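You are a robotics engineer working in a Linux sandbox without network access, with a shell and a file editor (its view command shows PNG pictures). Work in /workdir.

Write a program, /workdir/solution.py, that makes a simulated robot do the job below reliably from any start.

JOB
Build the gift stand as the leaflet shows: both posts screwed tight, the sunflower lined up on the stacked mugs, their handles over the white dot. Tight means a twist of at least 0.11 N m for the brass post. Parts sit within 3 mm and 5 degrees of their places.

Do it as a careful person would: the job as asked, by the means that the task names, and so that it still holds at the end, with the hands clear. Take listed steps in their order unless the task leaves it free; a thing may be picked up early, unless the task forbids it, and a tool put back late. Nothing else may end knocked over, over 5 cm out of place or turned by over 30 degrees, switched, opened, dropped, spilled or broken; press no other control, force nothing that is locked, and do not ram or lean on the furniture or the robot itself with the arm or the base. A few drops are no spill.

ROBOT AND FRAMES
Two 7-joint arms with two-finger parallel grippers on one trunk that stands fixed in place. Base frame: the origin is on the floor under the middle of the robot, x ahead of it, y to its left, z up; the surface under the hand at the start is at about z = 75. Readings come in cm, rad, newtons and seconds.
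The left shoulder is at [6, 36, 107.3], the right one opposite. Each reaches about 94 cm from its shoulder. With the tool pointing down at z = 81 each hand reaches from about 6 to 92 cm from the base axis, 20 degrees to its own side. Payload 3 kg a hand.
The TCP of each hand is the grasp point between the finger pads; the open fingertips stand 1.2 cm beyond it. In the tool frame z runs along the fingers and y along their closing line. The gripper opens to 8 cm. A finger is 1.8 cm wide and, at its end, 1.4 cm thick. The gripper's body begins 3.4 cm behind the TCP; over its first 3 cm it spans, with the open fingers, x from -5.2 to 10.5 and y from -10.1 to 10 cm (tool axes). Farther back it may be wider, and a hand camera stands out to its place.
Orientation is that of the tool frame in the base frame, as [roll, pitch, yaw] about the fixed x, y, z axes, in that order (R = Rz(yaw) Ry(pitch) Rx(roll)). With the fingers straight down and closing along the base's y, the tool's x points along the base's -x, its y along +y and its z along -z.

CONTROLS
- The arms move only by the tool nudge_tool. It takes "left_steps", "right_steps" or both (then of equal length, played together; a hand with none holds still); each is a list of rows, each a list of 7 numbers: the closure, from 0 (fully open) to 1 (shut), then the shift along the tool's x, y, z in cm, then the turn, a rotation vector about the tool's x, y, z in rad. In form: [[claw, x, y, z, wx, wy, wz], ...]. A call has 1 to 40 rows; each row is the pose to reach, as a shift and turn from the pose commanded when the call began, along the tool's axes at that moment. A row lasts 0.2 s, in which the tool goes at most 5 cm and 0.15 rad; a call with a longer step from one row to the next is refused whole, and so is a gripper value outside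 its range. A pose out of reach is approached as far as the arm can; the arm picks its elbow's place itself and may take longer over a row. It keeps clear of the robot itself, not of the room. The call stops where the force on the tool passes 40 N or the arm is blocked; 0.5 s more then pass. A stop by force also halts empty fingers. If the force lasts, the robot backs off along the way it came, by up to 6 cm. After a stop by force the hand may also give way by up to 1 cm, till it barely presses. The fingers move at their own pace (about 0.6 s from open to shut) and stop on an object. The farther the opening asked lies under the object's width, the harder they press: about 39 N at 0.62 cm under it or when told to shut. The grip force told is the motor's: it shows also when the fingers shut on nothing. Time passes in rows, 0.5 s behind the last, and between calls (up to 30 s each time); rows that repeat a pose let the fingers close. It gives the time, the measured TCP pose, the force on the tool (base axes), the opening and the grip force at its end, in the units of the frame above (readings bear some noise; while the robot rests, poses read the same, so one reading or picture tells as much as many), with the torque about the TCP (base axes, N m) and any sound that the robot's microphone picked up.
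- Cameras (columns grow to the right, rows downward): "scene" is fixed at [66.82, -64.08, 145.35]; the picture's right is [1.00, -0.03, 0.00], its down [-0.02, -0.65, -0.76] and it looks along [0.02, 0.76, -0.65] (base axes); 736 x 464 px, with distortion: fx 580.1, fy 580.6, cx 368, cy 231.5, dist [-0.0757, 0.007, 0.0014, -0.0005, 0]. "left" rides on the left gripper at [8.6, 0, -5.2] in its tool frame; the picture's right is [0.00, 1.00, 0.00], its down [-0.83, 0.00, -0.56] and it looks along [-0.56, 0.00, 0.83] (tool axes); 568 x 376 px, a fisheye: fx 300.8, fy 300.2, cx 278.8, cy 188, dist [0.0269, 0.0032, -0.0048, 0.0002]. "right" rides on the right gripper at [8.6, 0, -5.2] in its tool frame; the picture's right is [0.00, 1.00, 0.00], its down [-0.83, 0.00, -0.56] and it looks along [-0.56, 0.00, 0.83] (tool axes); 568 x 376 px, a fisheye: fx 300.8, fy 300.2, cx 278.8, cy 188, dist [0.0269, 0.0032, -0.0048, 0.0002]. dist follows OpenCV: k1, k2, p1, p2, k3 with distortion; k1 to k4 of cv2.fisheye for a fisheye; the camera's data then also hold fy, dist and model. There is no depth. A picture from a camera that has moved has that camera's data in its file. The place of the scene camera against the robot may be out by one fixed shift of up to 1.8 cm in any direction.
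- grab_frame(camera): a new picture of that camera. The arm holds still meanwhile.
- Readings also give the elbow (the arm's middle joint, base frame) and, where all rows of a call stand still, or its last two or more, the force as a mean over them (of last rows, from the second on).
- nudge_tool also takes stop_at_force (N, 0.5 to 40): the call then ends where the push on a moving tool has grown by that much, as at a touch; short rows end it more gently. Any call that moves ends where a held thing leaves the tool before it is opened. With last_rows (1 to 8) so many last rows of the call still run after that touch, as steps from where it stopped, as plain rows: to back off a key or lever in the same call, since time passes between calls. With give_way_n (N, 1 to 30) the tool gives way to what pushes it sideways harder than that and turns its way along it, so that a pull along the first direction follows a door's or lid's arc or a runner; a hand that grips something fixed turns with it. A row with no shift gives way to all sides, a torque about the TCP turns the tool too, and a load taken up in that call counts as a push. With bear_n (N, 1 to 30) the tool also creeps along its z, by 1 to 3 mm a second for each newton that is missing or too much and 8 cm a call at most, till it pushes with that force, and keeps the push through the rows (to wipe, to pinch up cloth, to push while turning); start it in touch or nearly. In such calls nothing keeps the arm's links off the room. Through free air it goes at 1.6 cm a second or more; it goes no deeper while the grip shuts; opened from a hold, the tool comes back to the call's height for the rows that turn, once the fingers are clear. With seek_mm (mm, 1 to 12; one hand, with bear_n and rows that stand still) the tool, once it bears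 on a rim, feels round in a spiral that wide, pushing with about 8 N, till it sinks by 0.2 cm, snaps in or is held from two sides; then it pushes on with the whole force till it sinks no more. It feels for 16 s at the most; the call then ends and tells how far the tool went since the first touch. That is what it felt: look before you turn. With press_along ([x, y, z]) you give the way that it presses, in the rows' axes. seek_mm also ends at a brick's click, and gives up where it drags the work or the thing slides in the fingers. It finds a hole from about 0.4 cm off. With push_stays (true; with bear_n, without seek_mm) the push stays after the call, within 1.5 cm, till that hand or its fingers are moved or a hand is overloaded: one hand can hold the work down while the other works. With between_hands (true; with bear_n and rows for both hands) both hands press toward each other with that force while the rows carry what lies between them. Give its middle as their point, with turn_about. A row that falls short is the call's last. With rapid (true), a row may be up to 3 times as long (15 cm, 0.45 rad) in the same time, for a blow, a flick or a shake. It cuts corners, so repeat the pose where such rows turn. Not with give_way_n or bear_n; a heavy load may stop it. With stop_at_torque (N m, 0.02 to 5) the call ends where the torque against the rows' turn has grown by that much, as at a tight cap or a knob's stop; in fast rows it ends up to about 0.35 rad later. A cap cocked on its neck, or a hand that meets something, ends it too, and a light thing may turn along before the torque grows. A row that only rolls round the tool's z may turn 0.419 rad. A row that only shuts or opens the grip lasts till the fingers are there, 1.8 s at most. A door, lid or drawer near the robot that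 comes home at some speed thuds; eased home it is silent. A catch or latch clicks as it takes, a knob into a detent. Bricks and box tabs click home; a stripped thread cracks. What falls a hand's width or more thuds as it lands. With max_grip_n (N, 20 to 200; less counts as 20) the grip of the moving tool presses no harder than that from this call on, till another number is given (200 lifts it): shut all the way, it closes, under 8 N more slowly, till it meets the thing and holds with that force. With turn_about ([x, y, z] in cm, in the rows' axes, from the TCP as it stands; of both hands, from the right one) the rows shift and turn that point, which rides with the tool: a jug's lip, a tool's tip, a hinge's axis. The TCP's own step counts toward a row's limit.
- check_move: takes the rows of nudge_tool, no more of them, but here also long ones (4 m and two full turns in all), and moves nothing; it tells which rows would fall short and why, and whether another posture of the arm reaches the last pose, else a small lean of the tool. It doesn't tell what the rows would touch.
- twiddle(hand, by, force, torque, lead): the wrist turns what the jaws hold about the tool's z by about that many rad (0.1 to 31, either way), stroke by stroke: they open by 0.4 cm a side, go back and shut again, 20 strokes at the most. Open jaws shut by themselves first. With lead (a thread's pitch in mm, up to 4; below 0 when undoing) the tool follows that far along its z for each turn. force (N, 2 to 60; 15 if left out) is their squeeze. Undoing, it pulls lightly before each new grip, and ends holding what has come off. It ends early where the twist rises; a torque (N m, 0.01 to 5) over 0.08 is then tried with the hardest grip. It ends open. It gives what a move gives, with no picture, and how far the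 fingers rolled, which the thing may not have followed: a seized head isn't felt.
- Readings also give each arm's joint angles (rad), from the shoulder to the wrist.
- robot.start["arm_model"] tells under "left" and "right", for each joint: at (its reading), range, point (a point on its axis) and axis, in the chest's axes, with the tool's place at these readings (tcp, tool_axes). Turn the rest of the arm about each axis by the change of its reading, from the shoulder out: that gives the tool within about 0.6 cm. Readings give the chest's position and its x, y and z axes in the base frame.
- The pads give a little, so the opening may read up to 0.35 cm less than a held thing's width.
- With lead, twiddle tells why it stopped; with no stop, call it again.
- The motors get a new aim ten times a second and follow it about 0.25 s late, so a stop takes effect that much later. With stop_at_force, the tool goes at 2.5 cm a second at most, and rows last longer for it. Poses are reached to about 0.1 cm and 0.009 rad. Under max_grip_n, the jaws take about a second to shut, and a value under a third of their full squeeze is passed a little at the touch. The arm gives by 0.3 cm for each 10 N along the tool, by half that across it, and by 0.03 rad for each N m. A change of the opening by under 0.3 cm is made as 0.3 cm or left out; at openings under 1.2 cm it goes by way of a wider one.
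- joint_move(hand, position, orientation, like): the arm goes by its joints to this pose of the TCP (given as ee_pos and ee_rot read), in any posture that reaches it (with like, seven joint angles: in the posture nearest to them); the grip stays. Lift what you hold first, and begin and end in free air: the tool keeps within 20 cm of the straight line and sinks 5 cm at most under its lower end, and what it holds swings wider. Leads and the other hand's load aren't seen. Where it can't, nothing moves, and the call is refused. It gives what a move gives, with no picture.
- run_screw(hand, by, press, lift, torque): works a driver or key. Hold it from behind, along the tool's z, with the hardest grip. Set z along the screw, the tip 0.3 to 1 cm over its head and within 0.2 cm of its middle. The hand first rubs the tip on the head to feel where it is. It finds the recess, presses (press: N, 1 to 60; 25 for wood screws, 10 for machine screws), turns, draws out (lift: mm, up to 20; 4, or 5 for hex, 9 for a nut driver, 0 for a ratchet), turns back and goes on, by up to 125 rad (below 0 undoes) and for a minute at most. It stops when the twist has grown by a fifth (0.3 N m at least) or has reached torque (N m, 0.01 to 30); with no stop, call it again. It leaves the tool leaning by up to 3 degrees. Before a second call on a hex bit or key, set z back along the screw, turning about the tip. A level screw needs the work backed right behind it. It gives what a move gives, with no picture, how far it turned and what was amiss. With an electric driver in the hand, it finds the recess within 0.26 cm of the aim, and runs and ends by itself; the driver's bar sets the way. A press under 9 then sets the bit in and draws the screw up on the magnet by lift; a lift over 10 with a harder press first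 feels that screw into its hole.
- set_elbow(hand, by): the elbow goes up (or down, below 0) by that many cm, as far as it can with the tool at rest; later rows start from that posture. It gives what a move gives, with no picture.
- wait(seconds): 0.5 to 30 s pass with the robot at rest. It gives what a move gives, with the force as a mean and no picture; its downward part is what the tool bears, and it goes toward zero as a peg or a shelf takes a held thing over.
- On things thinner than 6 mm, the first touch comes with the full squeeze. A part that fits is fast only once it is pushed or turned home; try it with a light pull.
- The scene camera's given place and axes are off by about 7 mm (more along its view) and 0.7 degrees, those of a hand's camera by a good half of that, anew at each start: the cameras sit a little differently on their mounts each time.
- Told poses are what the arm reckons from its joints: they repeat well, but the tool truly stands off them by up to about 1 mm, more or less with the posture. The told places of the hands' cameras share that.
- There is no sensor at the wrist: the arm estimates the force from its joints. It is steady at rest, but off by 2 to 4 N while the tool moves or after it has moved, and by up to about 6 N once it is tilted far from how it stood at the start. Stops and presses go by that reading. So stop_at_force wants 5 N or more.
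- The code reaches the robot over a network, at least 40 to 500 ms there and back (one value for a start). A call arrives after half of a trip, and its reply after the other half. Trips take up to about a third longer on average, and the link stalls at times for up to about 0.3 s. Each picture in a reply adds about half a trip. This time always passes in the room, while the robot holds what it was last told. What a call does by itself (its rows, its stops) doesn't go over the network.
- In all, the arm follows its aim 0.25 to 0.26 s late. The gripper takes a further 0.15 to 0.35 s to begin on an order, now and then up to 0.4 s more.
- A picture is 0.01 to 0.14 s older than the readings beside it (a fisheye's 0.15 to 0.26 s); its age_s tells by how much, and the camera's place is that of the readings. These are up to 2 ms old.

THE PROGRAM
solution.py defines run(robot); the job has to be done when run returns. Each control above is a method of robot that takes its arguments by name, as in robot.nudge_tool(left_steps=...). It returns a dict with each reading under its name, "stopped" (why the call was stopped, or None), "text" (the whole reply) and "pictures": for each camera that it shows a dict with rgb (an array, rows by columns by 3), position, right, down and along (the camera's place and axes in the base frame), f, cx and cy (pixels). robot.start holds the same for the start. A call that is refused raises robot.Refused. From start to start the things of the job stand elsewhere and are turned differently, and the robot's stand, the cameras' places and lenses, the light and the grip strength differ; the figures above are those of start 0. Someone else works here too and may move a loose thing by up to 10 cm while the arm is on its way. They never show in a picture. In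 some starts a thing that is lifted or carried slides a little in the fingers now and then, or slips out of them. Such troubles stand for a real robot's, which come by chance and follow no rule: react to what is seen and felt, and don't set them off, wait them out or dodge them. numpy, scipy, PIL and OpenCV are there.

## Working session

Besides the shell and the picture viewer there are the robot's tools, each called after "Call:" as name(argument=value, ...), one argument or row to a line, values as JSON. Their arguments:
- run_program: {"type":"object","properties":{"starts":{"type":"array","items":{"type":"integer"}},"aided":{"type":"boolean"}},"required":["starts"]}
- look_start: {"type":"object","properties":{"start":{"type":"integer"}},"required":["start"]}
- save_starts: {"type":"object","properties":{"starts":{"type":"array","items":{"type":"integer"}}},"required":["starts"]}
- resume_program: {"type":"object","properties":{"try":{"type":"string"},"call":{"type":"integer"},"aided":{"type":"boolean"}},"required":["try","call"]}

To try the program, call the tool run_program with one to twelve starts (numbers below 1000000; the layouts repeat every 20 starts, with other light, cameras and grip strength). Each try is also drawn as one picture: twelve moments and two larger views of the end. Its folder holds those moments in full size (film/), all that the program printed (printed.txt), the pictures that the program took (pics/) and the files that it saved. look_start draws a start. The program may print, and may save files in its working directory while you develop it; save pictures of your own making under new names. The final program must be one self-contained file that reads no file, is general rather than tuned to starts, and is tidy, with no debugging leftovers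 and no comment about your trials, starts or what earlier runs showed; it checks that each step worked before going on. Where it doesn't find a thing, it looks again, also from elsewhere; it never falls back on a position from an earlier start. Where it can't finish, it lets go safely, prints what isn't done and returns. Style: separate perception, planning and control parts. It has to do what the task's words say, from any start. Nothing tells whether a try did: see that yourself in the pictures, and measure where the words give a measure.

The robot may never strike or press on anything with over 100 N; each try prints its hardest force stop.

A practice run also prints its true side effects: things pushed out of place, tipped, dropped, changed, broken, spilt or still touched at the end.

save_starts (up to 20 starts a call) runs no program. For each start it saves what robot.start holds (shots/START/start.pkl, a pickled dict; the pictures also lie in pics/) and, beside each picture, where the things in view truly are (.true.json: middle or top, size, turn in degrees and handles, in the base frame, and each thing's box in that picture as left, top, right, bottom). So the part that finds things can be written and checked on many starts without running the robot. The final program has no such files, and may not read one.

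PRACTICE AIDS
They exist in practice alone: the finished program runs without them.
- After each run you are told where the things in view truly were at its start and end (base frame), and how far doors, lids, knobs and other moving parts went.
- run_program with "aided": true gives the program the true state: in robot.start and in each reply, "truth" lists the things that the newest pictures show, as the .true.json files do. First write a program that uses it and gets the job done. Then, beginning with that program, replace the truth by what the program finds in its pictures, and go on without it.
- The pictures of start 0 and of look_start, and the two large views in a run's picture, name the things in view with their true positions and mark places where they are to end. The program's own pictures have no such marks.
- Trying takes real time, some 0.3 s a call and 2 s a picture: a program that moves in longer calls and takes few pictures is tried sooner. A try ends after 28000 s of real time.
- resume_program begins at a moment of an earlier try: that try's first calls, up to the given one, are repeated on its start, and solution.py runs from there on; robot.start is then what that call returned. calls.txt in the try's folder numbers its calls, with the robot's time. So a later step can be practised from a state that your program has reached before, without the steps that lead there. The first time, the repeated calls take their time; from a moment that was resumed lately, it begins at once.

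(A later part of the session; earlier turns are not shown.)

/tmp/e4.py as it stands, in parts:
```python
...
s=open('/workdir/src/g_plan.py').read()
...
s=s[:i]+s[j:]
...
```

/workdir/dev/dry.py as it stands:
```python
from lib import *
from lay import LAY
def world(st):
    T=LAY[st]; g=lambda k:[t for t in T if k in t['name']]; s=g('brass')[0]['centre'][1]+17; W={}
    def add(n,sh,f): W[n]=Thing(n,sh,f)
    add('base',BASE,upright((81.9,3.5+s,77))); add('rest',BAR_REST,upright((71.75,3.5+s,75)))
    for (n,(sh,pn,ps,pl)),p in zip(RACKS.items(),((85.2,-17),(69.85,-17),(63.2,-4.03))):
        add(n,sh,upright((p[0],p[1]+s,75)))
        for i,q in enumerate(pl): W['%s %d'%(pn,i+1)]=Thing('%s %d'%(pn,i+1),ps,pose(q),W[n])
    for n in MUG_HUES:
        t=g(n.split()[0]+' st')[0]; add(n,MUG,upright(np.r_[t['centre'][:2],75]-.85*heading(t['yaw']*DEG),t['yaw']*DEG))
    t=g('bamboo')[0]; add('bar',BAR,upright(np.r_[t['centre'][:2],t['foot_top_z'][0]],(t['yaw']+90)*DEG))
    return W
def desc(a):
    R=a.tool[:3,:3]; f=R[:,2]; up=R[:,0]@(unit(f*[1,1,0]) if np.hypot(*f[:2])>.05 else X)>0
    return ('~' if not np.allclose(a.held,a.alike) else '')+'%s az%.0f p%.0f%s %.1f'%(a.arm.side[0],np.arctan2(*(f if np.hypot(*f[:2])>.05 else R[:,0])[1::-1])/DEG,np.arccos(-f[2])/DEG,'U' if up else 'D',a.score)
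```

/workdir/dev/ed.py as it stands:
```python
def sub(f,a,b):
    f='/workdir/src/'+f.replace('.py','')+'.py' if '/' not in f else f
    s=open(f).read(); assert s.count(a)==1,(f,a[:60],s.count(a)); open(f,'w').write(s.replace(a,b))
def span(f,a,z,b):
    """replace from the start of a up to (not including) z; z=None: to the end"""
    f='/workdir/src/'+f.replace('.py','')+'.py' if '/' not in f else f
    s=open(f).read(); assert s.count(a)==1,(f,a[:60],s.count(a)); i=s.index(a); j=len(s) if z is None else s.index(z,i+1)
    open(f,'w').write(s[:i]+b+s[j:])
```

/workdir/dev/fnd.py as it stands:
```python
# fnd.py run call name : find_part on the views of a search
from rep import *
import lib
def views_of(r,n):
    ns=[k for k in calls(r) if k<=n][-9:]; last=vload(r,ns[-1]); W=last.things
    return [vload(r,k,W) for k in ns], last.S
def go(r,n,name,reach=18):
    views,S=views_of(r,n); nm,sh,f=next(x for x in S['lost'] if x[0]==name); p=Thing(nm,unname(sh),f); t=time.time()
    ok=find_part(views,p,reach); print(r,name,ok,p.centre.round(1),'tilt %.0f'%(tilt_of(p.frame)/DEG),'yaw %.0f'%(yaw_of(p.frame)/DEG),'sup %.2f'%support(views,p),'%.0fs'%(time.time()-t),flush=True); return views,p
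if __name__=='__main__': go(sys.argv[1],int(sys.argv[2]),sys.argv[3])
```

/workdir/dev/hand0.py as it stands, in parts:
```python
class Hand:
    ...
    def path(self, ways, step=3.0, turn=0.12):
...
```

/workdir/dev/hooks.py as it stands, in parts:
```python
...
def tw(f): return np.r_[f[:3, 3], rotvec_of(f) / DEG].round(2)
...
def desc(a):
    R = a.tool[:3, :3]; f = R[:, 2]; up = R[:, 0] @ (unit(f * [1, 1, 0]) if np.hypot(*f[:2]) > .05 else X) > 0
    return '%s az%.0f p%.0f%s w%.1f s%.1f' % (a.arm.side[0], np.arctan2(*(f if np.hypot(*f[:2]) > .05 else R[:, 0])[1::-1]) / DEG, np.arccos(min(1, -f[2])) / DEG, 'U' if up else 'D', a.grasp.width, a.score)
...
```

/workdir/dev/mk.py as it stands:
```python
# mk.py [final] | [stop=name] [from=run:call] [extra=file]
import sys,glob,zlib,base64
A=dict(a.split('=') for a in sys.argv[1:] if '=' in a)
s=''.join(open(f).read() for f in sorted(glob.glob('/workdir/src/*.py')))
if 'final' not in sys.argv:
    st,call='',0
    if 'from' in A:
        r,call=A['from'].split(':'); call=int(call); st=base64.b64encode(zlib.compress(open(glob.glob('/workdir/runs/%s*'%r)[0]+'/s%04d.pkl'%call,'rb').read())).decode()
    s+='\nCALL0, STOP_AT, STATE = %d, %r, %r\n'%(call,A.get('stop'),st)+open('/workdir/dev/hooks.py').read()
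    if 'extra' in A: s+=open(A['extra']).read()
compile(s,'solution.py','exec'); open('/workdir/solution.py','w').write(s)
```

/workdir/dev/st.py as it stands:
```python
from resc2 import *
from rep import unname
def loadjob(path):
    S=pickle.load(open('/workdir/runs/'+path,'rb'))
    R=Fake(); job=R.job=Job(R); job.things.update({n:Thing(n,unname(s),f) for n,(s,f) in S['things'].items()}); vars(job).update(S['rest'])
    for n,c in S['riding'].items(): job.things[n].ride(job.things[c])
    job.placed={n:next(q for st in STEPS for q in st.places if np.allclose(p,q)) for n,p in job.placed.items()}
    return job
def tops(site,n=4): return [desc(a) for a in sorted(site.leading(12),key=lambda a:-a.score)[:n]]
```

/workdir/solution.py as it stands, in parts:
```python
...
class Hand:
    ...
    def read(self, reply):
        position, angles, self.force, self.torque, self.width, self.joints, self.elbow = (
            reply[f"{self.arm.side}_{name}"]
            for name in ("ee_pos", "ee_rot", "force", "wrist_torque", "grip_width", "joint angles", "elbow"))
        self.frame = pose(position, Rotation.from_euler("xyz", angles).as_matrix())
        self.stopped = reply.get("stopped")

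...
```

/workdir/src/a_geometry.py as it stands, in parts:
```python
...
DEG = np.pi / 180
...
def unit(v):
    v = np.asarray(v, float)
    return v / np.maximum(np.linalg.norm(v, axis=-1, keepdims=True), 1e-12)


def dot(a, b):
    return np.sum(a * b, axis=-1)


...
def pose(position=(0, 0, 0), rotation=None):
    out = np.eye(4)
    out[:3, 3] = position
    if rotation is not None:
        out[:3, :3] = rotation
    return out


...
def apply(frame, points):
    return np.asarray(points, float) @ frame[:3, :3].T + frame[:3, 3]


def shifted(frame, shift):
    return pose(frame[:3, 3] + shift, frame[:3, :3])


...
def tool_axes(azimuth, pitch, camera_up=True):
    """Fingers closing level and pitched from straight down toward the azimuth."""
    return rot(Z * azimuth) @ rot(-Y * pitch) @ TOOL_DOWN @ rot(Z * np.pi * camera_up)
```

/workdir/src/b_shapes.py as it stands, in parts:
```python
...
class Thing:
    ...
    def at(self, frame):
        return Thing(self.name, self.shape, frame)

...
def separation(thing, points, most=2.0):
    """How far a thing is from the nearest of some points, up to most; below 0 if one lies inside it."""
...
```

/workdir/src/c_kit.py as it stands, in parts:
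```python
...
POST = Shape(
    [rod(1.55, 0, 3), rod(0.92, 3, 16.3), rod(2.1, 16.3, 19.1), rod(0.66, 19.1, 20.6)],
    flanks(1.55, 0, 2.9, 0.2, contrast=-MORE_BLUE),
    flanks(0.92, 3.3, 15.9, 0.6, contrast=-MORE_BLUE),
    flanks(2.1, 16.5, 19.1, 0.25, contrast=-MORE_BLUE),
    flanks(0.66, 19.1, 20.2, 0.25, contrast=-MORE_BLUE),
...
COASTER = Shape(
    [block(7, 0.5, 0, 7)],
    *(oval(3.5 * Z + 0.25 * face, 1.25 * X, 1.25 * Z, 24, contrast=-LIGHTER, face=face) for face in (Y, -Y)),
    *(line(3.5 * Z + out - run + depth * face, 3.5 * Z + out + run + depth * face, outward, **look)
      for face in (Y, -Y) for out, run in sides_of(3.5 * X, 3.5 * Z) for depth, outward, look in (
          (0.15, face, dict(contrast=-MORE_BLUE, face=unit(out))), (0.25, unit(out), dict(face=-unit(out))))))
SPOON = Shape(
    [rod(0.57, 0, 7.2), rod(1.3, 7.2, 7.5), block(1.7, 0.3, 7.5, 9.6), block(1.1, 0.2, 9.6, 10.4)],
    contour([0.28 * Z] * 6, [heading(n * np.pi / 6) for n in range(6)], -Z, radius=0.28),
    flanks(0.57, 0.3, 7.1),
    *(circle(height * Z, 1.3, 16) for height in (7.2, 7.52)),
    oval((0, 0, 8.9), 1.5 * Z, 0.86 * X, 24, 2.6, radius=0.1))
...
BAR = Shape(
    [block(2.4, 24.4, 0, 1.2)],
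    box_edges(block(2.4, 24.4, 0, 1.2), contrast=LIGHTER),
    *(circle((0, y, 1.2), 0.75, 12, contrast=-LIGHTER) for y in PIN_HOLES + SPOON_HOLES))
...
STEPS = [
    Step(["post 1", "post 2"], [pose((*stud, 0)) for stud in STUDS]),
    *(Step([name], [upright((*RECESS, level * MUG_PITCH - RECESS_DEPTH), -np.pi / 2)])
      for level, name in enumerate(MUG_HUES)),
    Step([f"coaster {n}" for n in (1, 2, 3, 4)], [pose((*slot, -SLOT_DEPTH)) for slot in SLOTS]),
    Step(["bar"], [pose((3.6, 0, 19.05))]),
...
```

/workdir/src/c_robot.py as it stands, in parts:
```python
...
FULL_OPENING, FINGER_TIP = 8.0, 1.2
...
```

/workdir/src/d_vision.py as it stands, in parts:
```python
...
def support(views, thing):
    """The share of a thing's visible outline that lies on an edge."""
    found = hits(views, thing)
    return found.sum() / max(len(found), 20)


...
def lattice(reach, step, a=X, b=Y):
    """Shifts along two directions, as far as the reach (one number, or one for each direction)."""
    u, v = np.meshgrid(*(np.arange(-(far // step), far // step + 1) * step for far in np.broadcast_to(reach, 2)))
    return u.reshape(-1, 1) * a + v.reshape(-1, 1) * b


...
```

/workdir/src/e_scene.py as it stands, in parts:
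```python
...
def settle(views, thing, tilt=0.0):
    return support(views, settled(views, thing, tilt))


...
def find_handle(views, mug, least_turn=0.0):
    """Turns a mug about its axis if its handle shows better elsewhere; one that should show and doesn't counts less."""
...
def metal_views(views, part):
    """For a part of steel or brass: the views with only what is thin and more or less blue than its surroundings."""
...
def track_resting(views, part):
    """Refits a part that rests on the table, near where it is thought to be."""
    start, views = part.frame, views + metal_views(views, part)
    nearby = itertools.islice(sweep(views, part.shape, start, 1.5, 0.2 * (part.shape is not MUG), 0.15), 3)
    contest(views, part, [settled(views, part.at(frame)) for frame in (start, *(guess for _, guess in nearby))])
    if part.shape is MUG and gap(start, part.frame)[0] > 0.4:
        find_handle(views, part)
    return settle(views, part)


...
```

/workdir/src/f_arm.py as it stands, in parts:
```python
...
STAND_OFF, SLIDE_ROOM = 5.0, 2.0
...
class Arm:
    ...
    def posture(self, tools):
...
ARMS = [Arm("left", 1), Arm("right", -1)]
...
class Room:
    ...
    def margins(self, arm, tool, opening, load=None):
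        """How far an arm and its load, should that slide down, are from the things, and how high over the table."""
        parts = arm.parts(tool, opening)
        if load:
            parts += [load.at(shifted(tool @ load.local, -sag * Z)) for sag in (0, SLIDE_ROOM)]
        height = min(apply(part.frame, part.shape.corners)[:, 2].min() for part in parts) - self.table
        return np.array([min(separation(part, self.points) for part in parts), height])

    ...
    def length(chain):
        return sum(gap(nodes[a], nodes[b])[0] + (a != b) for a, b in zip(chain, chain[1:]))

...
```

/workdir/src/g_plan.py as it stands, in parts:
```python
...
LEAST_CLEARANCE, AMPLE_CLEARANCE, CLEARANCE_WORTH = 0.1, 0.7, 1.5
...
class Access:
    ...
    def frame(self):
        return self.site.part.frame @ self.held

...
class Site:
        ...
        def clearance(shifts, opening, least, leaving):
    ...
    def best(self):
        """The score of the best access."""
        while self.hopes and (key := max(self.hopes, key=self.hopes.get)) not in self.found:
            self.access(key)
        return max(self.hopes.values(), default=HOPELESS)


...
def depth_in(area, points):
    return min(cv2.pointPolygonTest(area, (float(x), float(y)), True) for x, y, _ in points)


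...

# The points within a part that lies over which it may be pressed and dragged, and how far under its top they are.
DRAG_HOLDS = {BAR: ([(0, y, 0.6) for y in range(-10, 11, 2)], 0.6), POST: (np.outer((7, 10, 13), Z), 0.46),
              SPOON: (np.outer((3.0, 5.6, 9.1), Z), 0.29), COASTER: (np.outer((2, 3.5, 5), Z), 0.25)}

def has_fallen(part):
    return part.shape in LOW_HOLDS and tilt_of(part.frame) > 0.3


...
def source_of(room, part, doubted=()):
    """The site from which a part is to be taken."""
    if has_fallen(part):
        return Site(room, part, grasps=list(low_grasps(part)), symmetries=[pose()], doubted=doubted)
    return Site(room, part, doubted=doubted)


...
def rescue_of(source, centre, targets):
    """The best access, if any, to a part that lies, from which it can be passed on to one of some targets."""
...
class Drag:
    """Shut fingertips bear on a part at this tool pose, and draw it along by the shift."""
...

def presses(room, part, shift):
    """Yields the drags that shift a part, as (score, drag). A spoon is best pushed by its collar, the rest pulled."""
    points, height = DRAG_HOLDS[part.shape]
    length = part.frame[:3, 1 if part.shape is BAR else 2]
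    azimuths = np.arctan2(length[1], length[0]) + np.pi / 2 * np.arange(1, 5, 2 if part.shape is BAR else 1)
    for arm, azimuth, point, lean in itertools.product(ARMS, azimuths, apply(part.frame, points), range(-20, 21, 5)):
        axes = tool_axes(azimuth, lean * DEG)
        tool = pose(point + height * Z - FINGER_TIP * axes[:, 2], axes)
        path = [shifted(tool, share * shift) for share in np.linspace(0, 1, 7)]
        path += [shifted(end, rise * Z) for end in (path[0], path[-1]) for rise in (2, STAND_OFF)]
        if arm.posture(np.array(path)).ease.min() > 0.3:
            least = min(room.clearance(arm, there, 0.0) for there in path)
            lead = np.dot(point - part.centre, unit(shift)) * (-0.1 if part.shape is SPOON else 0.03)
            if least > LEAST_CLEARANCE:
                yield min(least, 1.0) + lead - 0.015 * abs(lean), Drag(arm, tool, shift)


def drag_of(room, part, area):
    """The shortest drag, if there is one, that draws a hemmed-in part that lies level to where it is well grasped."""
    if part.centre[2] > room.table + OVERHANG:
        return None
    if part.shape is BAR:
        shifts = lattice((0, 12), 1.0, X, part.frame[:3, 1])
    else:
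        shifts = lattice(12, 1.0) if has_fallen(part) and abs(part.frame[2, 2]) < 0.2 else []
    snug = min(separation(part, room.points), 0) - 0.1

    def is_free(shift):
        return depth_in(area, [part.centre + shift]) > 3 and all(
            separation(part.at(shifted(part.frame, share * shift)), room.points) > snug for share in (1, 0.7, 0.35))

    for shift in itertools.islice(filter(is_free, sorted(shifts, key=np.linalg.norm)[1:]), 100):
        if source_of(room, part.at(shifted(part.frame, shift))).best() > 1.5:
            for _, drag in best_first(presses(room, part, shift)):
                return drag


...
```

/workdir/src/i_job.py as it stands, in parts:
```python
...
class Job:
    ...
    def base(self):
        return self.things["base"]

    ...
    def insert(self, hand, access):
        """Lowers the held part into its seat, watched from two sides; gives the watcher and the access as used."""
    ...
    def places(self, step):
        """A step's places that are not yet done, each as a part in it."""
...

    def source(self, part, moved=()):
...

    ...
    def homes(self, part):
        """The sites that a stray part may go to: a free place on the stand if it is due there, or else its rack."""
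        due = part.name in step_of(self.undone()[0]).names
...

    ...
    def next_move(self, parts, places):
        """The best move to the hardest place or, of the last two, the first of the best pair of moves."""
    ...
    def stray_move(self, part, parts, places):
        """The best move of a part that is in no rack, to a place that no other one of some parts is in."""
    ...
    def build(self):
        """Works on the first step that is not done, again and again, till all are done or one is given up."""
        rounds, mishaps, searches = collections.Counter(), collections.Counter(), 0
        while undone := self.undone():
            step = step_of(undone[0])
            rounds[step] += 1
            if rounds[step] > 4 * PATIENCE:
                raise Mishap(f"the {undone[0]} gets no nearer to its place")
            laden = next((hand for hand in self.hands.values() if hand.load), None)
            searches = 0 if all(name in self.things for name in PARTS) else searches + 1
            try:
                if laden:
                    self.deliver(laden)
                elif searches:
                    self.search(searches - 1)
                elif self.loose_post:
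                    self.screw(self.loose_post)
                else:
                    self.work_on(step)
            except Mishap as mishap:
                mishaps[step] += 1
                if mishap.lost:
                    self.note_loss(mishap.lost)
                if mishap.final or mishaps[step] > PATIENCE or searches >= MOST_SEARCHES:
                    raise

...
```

```bash
cd /workdir && cat > /tmp/e8.py <<'EOF'
import sys; sys.path.insert(0,'/workdir/dev')
from ed import *
sub('e_scene','''    start, views = part.frame, views + metal_views(views, part)
''','''    start, metal = part.frame, metal_views(views, part)
    views = views + metal
''')
sub('e_scene','''        find_handle(views, part)
    return settle(views, part)
''','''        find_handle(views, part)
    return max(settle(views, part), 1.3 * support(metal, part))
''')
EOF
./py /tmp/e8.py; cat > /tmp/a.py <<'EOF'
from st import *
job=loadjob('037_start129/s0373.pkl') if os.path.exists('/workdir/runs/037_start129/s0373.pkl') else None
from fnd import go
views,p=go('037_start129',412,'teal mug'); job.things[p.name]=p
step=STEPS[2]; m=job.stray_move(p,[p],job.places(step)); print(m.score, tops(m.source))
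EOF
cat > /tmp/b.py <<'EOF'
from st import *
import lib
for f,n in (('037_start127/s0820.pkl','spoon 4'),('037_start135/s0917.pkl','spoon 3'),('037_start123/s0202.pkl','post 1'),('037_start122/s0155.pkl','post 1')):
    job=loadjob(f); p=job.things[n]
    if '135' in f: del job.things['spoon 2']
    room=job.room(p); area=job.area; snug=min(separation(p,room.points),0)-.1; t=time.time()
    free=[s for s in sorted(lattice(14,1.0),key=np.linalg.norm)[1:] if depth_in(area,[p.centre+s])>3 and all(separation(p.at(shifted(p.frame,a*s)),room.points)>snug for a in (1,.7,.35))]
    good=[s for s in free[:150] if source_of(room,p.at(shifted(p.frame,s))).best()>1.5]
    print(f,n,len(free),len(good),[tuple(s[:2].astype(int).tolist()) for s in good[:8]],[len(list(presses(room,p,s))) for s in good[:4]],'%.0fs'%(time.time()-t),flush=True)
EOF
sed -i '1a import os' dev/st.py; (./py /tmp/a.py & ./py /tmp/b.py; wait)
```

```text
037_start129 teal mug True [74.5  3.2 79.2] tilt 46 yaw -75 sup 0.92 60s
-9.0 []
037_start127/s0820.pkl spoon 4 439 18 [(-3, 3), (-4, 2), (-4, 3), (-3, 4), (-5, 2), (-4, 4), (-5, 3), (-6, 2)] [0, 0, 0, 0] 66s
037_start135/s0917.pkl spoon 3 107 18 [(-3, 0), (-3, -1), (-3, -2), (-4, -1), (-5, 0), (-6, 0), (-7, 0), (-7, -1)] [0, 0, 0, 0] 28s
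037_start123/s0202.pkl post 1 19 0 [] [] 3s
037_start122/s0155.pkl post 1 1 0 [] [] 1s
```

```bash
cd /workdir && cat > /tmp/b.py <<'EOF'
from st import *
import lib
for f,n,s in (('037_start127/s0820.pkl','spoon 4',(-4,2,0)),('037_start135/s0917.pkl','spoon 3',(-4,-1,0))):
    job=loadjob(f); part=p=job.things[n]; shift=np.array(s,float)
    if '135' in f: del job.things['spoon 2']
    room=job.room(p); points,height=DRAG_HOLDS[p.shape]; length=p.frame[:3,2]; out=[]
    azimuths=np.arctan2(length[1],length[0])+np.pi/2*np.arange(1,5)
    side=unit(np.cross(Z,length))
    for arm,az,h,lean,aside in itertools.product(ARMS,azimuths,(1.5,3,5.6,9.1),range(-30,31,10),(0,-.6,.6)):
        point=apply(p.frame,h*Z); axes=tool_axes(az,lean*DEG); tool=pose(point+aside*side+height*Z-FINGER_TIP*axes[:,2],axes)
        path=[shifted(tool,a*shift) for a in (0,.5,1)]; path+=[shifted(e,5*Z) for e in (path[0],path[-1])]
        e=arm.posture(np.array(path)).ease.min()
        if e>.1:
            m=np.array([room.margins(arm,t,0.) for t in path]); out.append((round(float((m*(1,4)).min()),2),arm.side,round(az/DEG),h,lean,aside,round(float(e),2),m.min(0).round(2),int(m[:,0].argmin())))
    print(f,len(out))
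    for o in sorted(out,key=lambda o:-o[0])[:10]: print(o)
EOF
./py /tmp/b.py
```

```text
037_start127/s0820.pkl 209
(0.14, 'right', 272, 1.5, 0, 0.6, 0.83, array([0.14, 0.81]), 0)
(-0.06, 'left', 272, 1.5, 10, 0, 0.11, array([-0.06,  0.65]), 0)
(-0.06, 'right', 272, 1.5, 10, 0, 0.31, array([-0.06,  0.65]), 0)
(-0.08, 'right', 92, 1.5, 10, 0.6, 0.58, array([-0.08,  0.65]), 0)
(-0.08, 'right', 272, 1.5, -10, 0.6, 1.0, array([-0.08,  0.65]), 0)
(-0.08, 'right', 272, 1.5, 0, 0, 0.92, array([-0.08,  0.81]), 0)
(-0.08, 'right', 272, 1.5, 10, -0.6, 0.41, array([-0.08,  0.65]), 0)
(-0.13, 'right', 272, 1.5, 0, -0.6, 1.0, array([-0.13,  0.81]), 0)
(-0.2, 'right', 92, 1.5, 10, 0, 0.6, array([-0.2 ,  0.65]), 0)
(-0.2, 'right', 272, 1.5, -10, 0, 1.0, array([-0.2 ,  0.65]), 0)
037_start135/s0917.pkl 124
(0.39, 'right', 290, 3, -10, 0.6, 0.24, array([0.39, 0.58]), 0)
(0.34, 'right', 290, 1.5, -10, 0.6, 0.83, array([0.34, 0.55]), 2)
(0.34, 'right', 290, 1.5, 0, 0, 0.92, array([0.34, 0.71]), 0)
(0.32, 'right', 290, 3, -10, 0, 0.22, array([0.32, 0.58]), 0)
(0.31, 'right', 290, 3, 0, -0.6, 0.32, array([0.31, 0.74]), 0)
(0.14, 'right', 110, 3, 10, 0.6, 0.24, array([0.14, 0.58]), 0)
(0.12, 'right', 110, 1.5, 10, 0.6, 0.83, array([0.12, 0.55]), 0)
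(0.07, 'right', 110, 3, 10, 0, 0.22, array([0.07, 0.58]), 0)
(0.01, 'right', 290, 1.5, 0, -0.6, 0.91, array([0.01, 0.71]), 2)
(-0.05, 'right', 110, 1.5, 10, 0, 0.81, array([-0.05,  0.55]), 2)
```

```bash
cd /workdir && cat > /tmp/e9.py <<'EOF'
import sys; sys.path.insert(0,'/workdir/dev')
from ed import *
span('g_plan','def presses(','def drag_of(','''def presses(room, part, shift):
    """Yields the drags that shift a part, as (score, drag). A spoon is best pushed by its collar, the rest pulled."""
    holds, height, asides = DRAG_HOLDS[part.shape]
    length = part.frame[:3, 1 if part.shape is BAR else 2]
    azimuths = np.arctan2(length[1], length[0]) + np.pi / 2 * np.arange(1, 5, 2 if part.shape is BAR else 1)
    choices = itertools.product(ARMS, azimuths, apply(part.frame, holds), asides, range(-20, 21, 5))
    for arm, azimuth, point, aside, lean in choices:
        axes = tool_axes(azimuth, lean * DEG)
        tool = pose(point + height * Z + aside * np.cross(Z, length) - FINGER_TIP * axes[:, 2], axes)
        path = [shifted(tool, share * shift) for share in np.linspace(0, 1, 7)]
        path += [shifted(end, rise * Z) for end in (path[0], path[-1]) for rise in (2, STAND_OFF)]
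        if arm.posture(np.array(path)).ease.min() > 0.3 and room.clearance(arm, tool, 0.0) > LEAST_CLEARANCE:
            least = min(room.clearance(arm, there, 0.0) for there in path)
            lead = np.dot(point - part.centre, unit(shift)) * (-0.1 if part.shape is SPOON else 0.03)
            if least > LEAST_CLEARANCE:
                yield min(least, 1.0) + lead - 0.015 * abs(lean) - 0.5 * abs(aside), Drag(arm, tool, shift)


''')
span('g_plan','# The points within a part that lies over which','def has_fallen','''# The points within a part that lies over which it may be pressed and dragged, how far under its top they are,
# and how far aside of them the fingertips' middle may be.
DRAG_HOLDS = {BAR: ([(0, y, 0.6) for y in range(-10, 11, 2)], 0.6, [0]),
              POST: (np.outer((4.5, 7, 10, 13), Z), 0.46, [0]),
              SPOON: (np.outer((1.5, 3.0, 5.6, 9.1), Z), 0.29, [0, -0.6, 0.6]),
              COASTER: (np.outer((2, 3.5, 5), Z), 0.25, [0])}


''')
sub('i_job','''            except Mishap as mishap:
                mishaps[step] += 1
''','''            except Mishap as mishap:
                print(f"Setback: {mishap}.")
                mishaps[step] += 1
''')
EOF
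./py /tmp/e9.py; cat > /tmp/b.py <<'EOF'
from st import *
for f,n in (('037_start127/s0820.pkl','spoon 4'),('037_start135/s0917.pkl','spoon 3')):
    job=loadjob(f); p=job.things[n]; t=time.time()
    if '135' in f:
        q=job.things['spoon 2']; m=job.next_move([q],job.places(STEPS[-1])); print('next',m.score,m.way and desc(m.way.put)); del job.things['spoon 2']
    d=drag_of(job.room(p),p,job.area); print(f,d and (d.arm.side,d.shift,tw(d.tool)),time.time()-t,flush=True)
    if d:
        p.frame=shifted(p.frame,d.shift); r=rescue_of(job.source(p),job.base.position,job.homes(p)); print(r and desc(r))
EOF
(./py /tmp/b.py & timeout 400 ./py dev/fake.py 1; wait); head -12 runs/037_start126/calls.txt | cut -c1-200
```

```text
037_start127/s0820.pkl ('right', array([-6.,  2.,  0.]), array([  76.93,   -3.54,   76.93,  129.04, -125.5 ,    0.  ])) 51.82982659339905
r az-178 p2D 1.7
next 1.5892855840069906 l az2 p25D 1.4
037_start135/s0917.pkl ('right', array([-3.,  0.,  0.]), array([  80.1 ,  -12.4 ,   76.87, -144.67,  101.99,    6.32])) 6.46730637550354
r az-160 p1D 1.6
1 cpu 258 sim 1260 blue STAGE@[ 90.  30. 180.][l az-40 p42U 2.4 > l az30 p42U 2.3]; DRAG True [-7.   0.1  0. ]; bar[l az179 p0D 1.9 > ~l az0 p6D 1.3]; spoon 2[l az0 p35D 2.2 > l az0 p35D 1.2]; spoon 4[l az0 p25D 2.5 > l az0 p25D 1.4]
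1 1.5 s wait
2 1.7 s grab_frame
3 3.3 s wait
4 3.5 s grab_frame
5 3.8 s grab_frame
6 11.5 s check_move
7 14.6 s nudge_tool
8 15.4 s check_move
9 18.5 s nudge_tool
10 20.0 s wait
11 20.2 s grab_frame
12 20.8 s check_move
```

```bash
cd /workdir && cat src/a_geometry.py; sed -n 1,135p src/d_vision.py; ./py dev/mk.py final; ./py - <<'EOF'
import ast,re,collections
s=open('/workdir/solution.py').read(); t=ast.parse(s)
names=set()
for n in ast.walk(t):
    if isinstance(n,(ast.FunctionDef,ast.ClassDef)): names.add(n.name)
    if isinstance(n,ast.Name) and isinstance(n.ctx,ast.Store): names.add(n.id)
    if isinstance(n,ast.Attribute) and isinstance(n.ctx,ast.Store): names.add(n.attr)
    if isinstance(n,ast.alias): names.add((n.asname or n.name).split('.')[0])
c=collections.Counter(re.findall(r'\w+',s))
print('unused',[n for n in names if c[n]<2]); print('long',[i for i,l in enumerate(s.split('\n')) if len(l)>120], len(s.split('\n')))
EOF
```

```text
"""Builds the gift stand: posts, stacked mugs, coasters, bar and spoons, in the leaflet's order.

Lengths are in cm and angles in rad. A pose is a 4 x 4 matrix in the robot's base frame.
"""
import collections
import contextlib
import copy
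import itertools
from dataclasses import dataclass, field, replace
from functools import lru_cache

import cv2
import numpy as np
from scipy.spatial.transform import Rotation

# ======================================================================================
# Geometry
# ======================================================================================

X, Y, Z = np.eye(3)
DEG = np.pi / 180
TOOL_DOWN = np.diag([-1.0, 1.0, -1.0])


def unit(v):
    v = np.asarray(v, float)
    return v / np.maximum(np.linalg.norm(v, axis=-1, keepdims=True), 1e-12)


def dot(a, b):
    return np.sum(a * b, axis=-1)


def wrap(angle, period=2 * np.pi):
    return (angle + period / 2) % period - period / 2


def rot(rotvec):
    return cv2.Rodrigues(np.asarray(rotvec, float))[0]


def rotvec_of(matrix):
    return Rotation.from_matrix(matrix[:3, :3]).as_rotvec()


def pose(position=(0, 0, 0), rotation=None):
    out = np.eye(4)
    out[:3, 3] = position
    if rotation is not None:
        out[:3, :3] = rotation
    return out


def upright(position, yaw=0.0):
    return pose(position, rot(Z * yaw))


def inverse(frame):
    return pose(-frame[:3, :3].T @ frame[:3, 3], frame[:3, :3].T)


def apply(frame, points):
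    return np.asarray(points, float) @ frame[:3, :3].T + frame[:3, 3]


def shifted(frame, shift):
    return pose(frame[:3, 3] + shift, frame[:3, :3])


def turned(frame, rotvec, centre):
    turn = rot(rotvec)
    return pose(centre + turn @ (frame[:3, 3] - centre), turn @ frame[:3, :3])


def yaw_of(frame):
    return np.arctan2(frame[1, 0] - frame[0, 1], frame[0, 0] + frame[1, 1])


def tilt_of(frame):
    return np.arccos(np.clip(frame[2, 2], -1, 1))


def gap(a, b):
    """Distance and angle between two poses."""
    return np.linalg.norm(a[:3, 3] - b[:3, 3]), np.linalg.norm(rotvec_of(inverse(a) @ b))


def between(start, end, share):
    step = inverse(start) @ end
    return start @ pose(share * step[:3, 3], rot(share * rotvec_of(step)))


def swing(start, end):
    """The shortest rotation, as a rotation vector, that takes one direction to another."""
    axis = np.cross(start, end)
    return unit(axis) * np.arctan2(np.linalg.norm(axis), np.dot(start, end))


def best_first(scored):
    return sorted(scored, key=lambda entry: -entry[0])


def heading(azimuth):
    return np.array([np.cos(azimuth), np.sin(azimuth), 0.0])


def tool_axes(azimuth, pitch, camera_up=True):
    """Fingers closing level and pitched from straight down toward the azimuth."""
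    return rot(Z * azimuth) @ rot(-Y * pitch) @ TOOL_DOWN @ rot(Z * np.pi * camera_up)


# ======================================================================================
# Perception: cameras, and fitting outlines to the edges in their pictures
# ======================================================================================

@dataclass(eq=False)
class Offset:
    """A small correction to a camera's told pose, in the camera's own axes."""
    frame: np.ndarray = field(default_factory=pose)


class View:
    """A picture, with the camera that took it and the things that may hide others in it.

    A hand's camera is placed by the pose of its tool, which is steadier than the place told with the picture.
    """

    def __init__(self, picture, tool, mount, arms, things):
        self.picture, self.tool = picture, tool
        self.lens = [picture[key] for key in ("model", "f", "fy", "cx", "cy", "dist")]
        axes = Rotation.from_matrix(np.transpose([picture["right"], picture["down"], picture["along"]]))
        self.told = pose(picture["position"], axes.as_matrix()) if tool is None else tool @ CAMERA
        self.mount, self.offset, self.arms, self.things, self.grains = mount, Offset(), arms, things, {}
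        self.image = cv2.GaussianBlur(np.asarray(picture["rgb"], np.float32) / 255, (0, 0), 0.6)

    @property
    def frame(self):
        return self.told @ self.mount.frame @ self.offset.frame

    @property
    def eye(self):
        return self.frame[:3, 3]

    def project(self, points):
        model, fx, fy, cx, cy, k = self.lens
        x, y, z = np.moveaxis(apply(inverse(self.frame), points), -1, 0)
        if model == "fisheye":
            radius = np.hypot(x, y) + 1e-9
            angle = np.minimum(np.arctan2(radius, z), 1.5)
            scale = angle * np.polyval([*k[3::-1], 1], angle ** 2) / radius
            u, v = x * scale, y * scale
        else:
            x, y = (np.clip(side / np.maximum(z, 1e-3), -1.5, 1.5) for side in (x, y))
            square = x * x + y * y
            scale = np.polyval([k[4], k[1], k[0], 1], square)
            u = x * scale + 2 * k[2] * x * y + k[3] * (square + 2 * x * x)
            v = y * scale + 2 * k[3] * x * y + k[2] * (square + 2 * y * y)
        return np.stack([fx * u + cx, fy * v + cy], -1)

    def inside(self, pixels, margin=3):
        size = np.array(self.image.shape[1::-1])
        return np.all((pixels > margin) & (pixels < size - 1 - margin), axis=-1)

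    def sees(self, points, name=None):
        seen = self.inside(self.project(points))
        for thing in (*self.arms, *self.things.values()):
            if thing.name != name and seen.any():
                seen &= ~thing.hides(self.eye, points)
        return seen

    def sample(self, pixels, image=None):
        return cv2.remap(self.image if image is None else image, pixels.astype(np.float32), None,
                         cv2.INTER_LINEAR, borderMode=cv2.BORDER_REPLICATE)


@dataclass
class Trace:
    """The visible contour points of a thing in a view. The normals are a pixel long, or longer at close range."""
    points: np.ndarray
    pixels: np.ndarray
    normals: np.ndarray
    contrast: np.ndarray
    rows: np.ndarray


def trace(view, thing):
    rows = moved(thing.shape.outline, thing.frame)
    sight, tangents = unit(rows["centre"] - view.eye), rows["tangent"]
    across = np.cross(tangents, sight)
    facing = np.sum(unit(across) * rows["outward"], 1)
    sides = unit(across) * (np.where(facing < 0, -1, 1) * rows["flip"])[:, None]
    points = rows["centre"] + sides * rows["radius"][:, None]
    seen = (np.linalg.norm(across, axis=1) > 0.08) & view.sees(points + 0.08 * sides, thing.name)
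    seen &= ~thing.hides(view.eye, points + 0.05 * sides)
    seen &= (np.abs(facing) > 0.15) | ~rows["outward"].any(1)
    seen &= (np.sum(rows["face"] * sight, 1) < -0.15) | ~rows["face"].any(1)
    points, tangents, sides = points[seen], tangents[seen], sides[seen]
    pixels = view.project(points)
    normals = unit(view.project(points + 0.01 * tangents) - pixels) @ [[0, 1], [-1, 0]]
    normals *= np.sign(np.sum(normals * (view.project(points + 0.01 * sides) - pixels), 1))[:, None]
    normals *= np.maximum(1, SHAPE_ERROR * view.lens[1] / np.linalg.norm(points - view.eye, axis=1))[:, None]
    return Trace(points, pixels, normals, rows["contrast"][seen], np.flatnonzero(seen))


def strength(change, contrast):
    """How well a change of colour per pixel, from outside to inside, suits the contrast."""
    return np.where(contrast.any(-1), np.sum(change * contrast, -1), np.linalg.norm(change, axis=-1))


def nearest_edges(view, traced, reach):
    """For each contour point: how many normals outward its edge lies, and how clear that is (0 to 1)."""
    steps = np.arange(-reach - 1.0, reach + 1.01, 0.5)
    colours = view.sample(traced.pixels[:, None] + steps[:, None] * traced.normals[:, None])
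    slope = strength(colours[:, :-2] - colours[:, 2:], traced.contrast[:, None])
    before, here, after = slope[:, :-2], slope[:, 1:-1], slope[:, 2:]
    peaks = (here >= before) & (here > after) & (here > FAINTEST_EDGE)
    best = np.argmax(peaks * here * np.exp(-(steps[2:-2] / reach) ** 2), axis=1)
    before, here, after, found = (a[np.arange(len(best)), best] for a in (before, here, after, peaks))
    shift = 0.25 * (after - before) / np.maximum(2 * here - before - after, 1e-6)
    return (steps[2:-2][best] + shift) * found, found * np.minimum(here / CLEAR_EDGE, 1)


FAINTEST_EDGE, CLEAR_EDGE = 0.012, 0.04
EDGE_NOISE, SHAPE_ERROR = 1.0, 0.055


def twist(values):
    return pose(values[:3], rot(values[3:]))


def leverage(pull, points, frame):
    """How the points' image distances change as they move with a frame, in that frame's axes."""
    turn = frame[:3, :3]
    return np.hstack([pull @ turn, np.cross(points - frame[:3, 3], pull) @ turn])


def fit(pairs, freedoms, reaches=(4, 3, 2, 2, 2)):
    """Moves things and camera offsets until the outlines of the (view, thing) pairs meet their edges.

    freedoms gives, for each thing or offset that may move, the twists by which it is uncertain.
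    """
    starts = {item: item.frame.copy() for item in freedoms}
    slots = {item: slice(6 * i, 6 * i + 6) for i, item in enumerate(freedoms)}
    values = np.zeros(6 * len(freedoms))
unused ['__post_init__']
long [] 2544
```

```bash
cd /workdir && ./py dev/mk.py final && cp solution.py /tmp/final_B.py && cp -r src /tmp/src_bak_8 && tail -12 solution.py
```

```text
            self.park(hand)


def run(robot):
    job = Job(robot)
    for stages in ((job.survey, job.build), (job.finish,)):
        try:
            for stage in stages:
                stage()
        except (Mishap, robot.Refused) as trouble:
            print(f"Stopped: {trouble}.")
    print(f"Not done: {', '.join(job.undone())}." if job.undone() else "The gift stand is built.")
```

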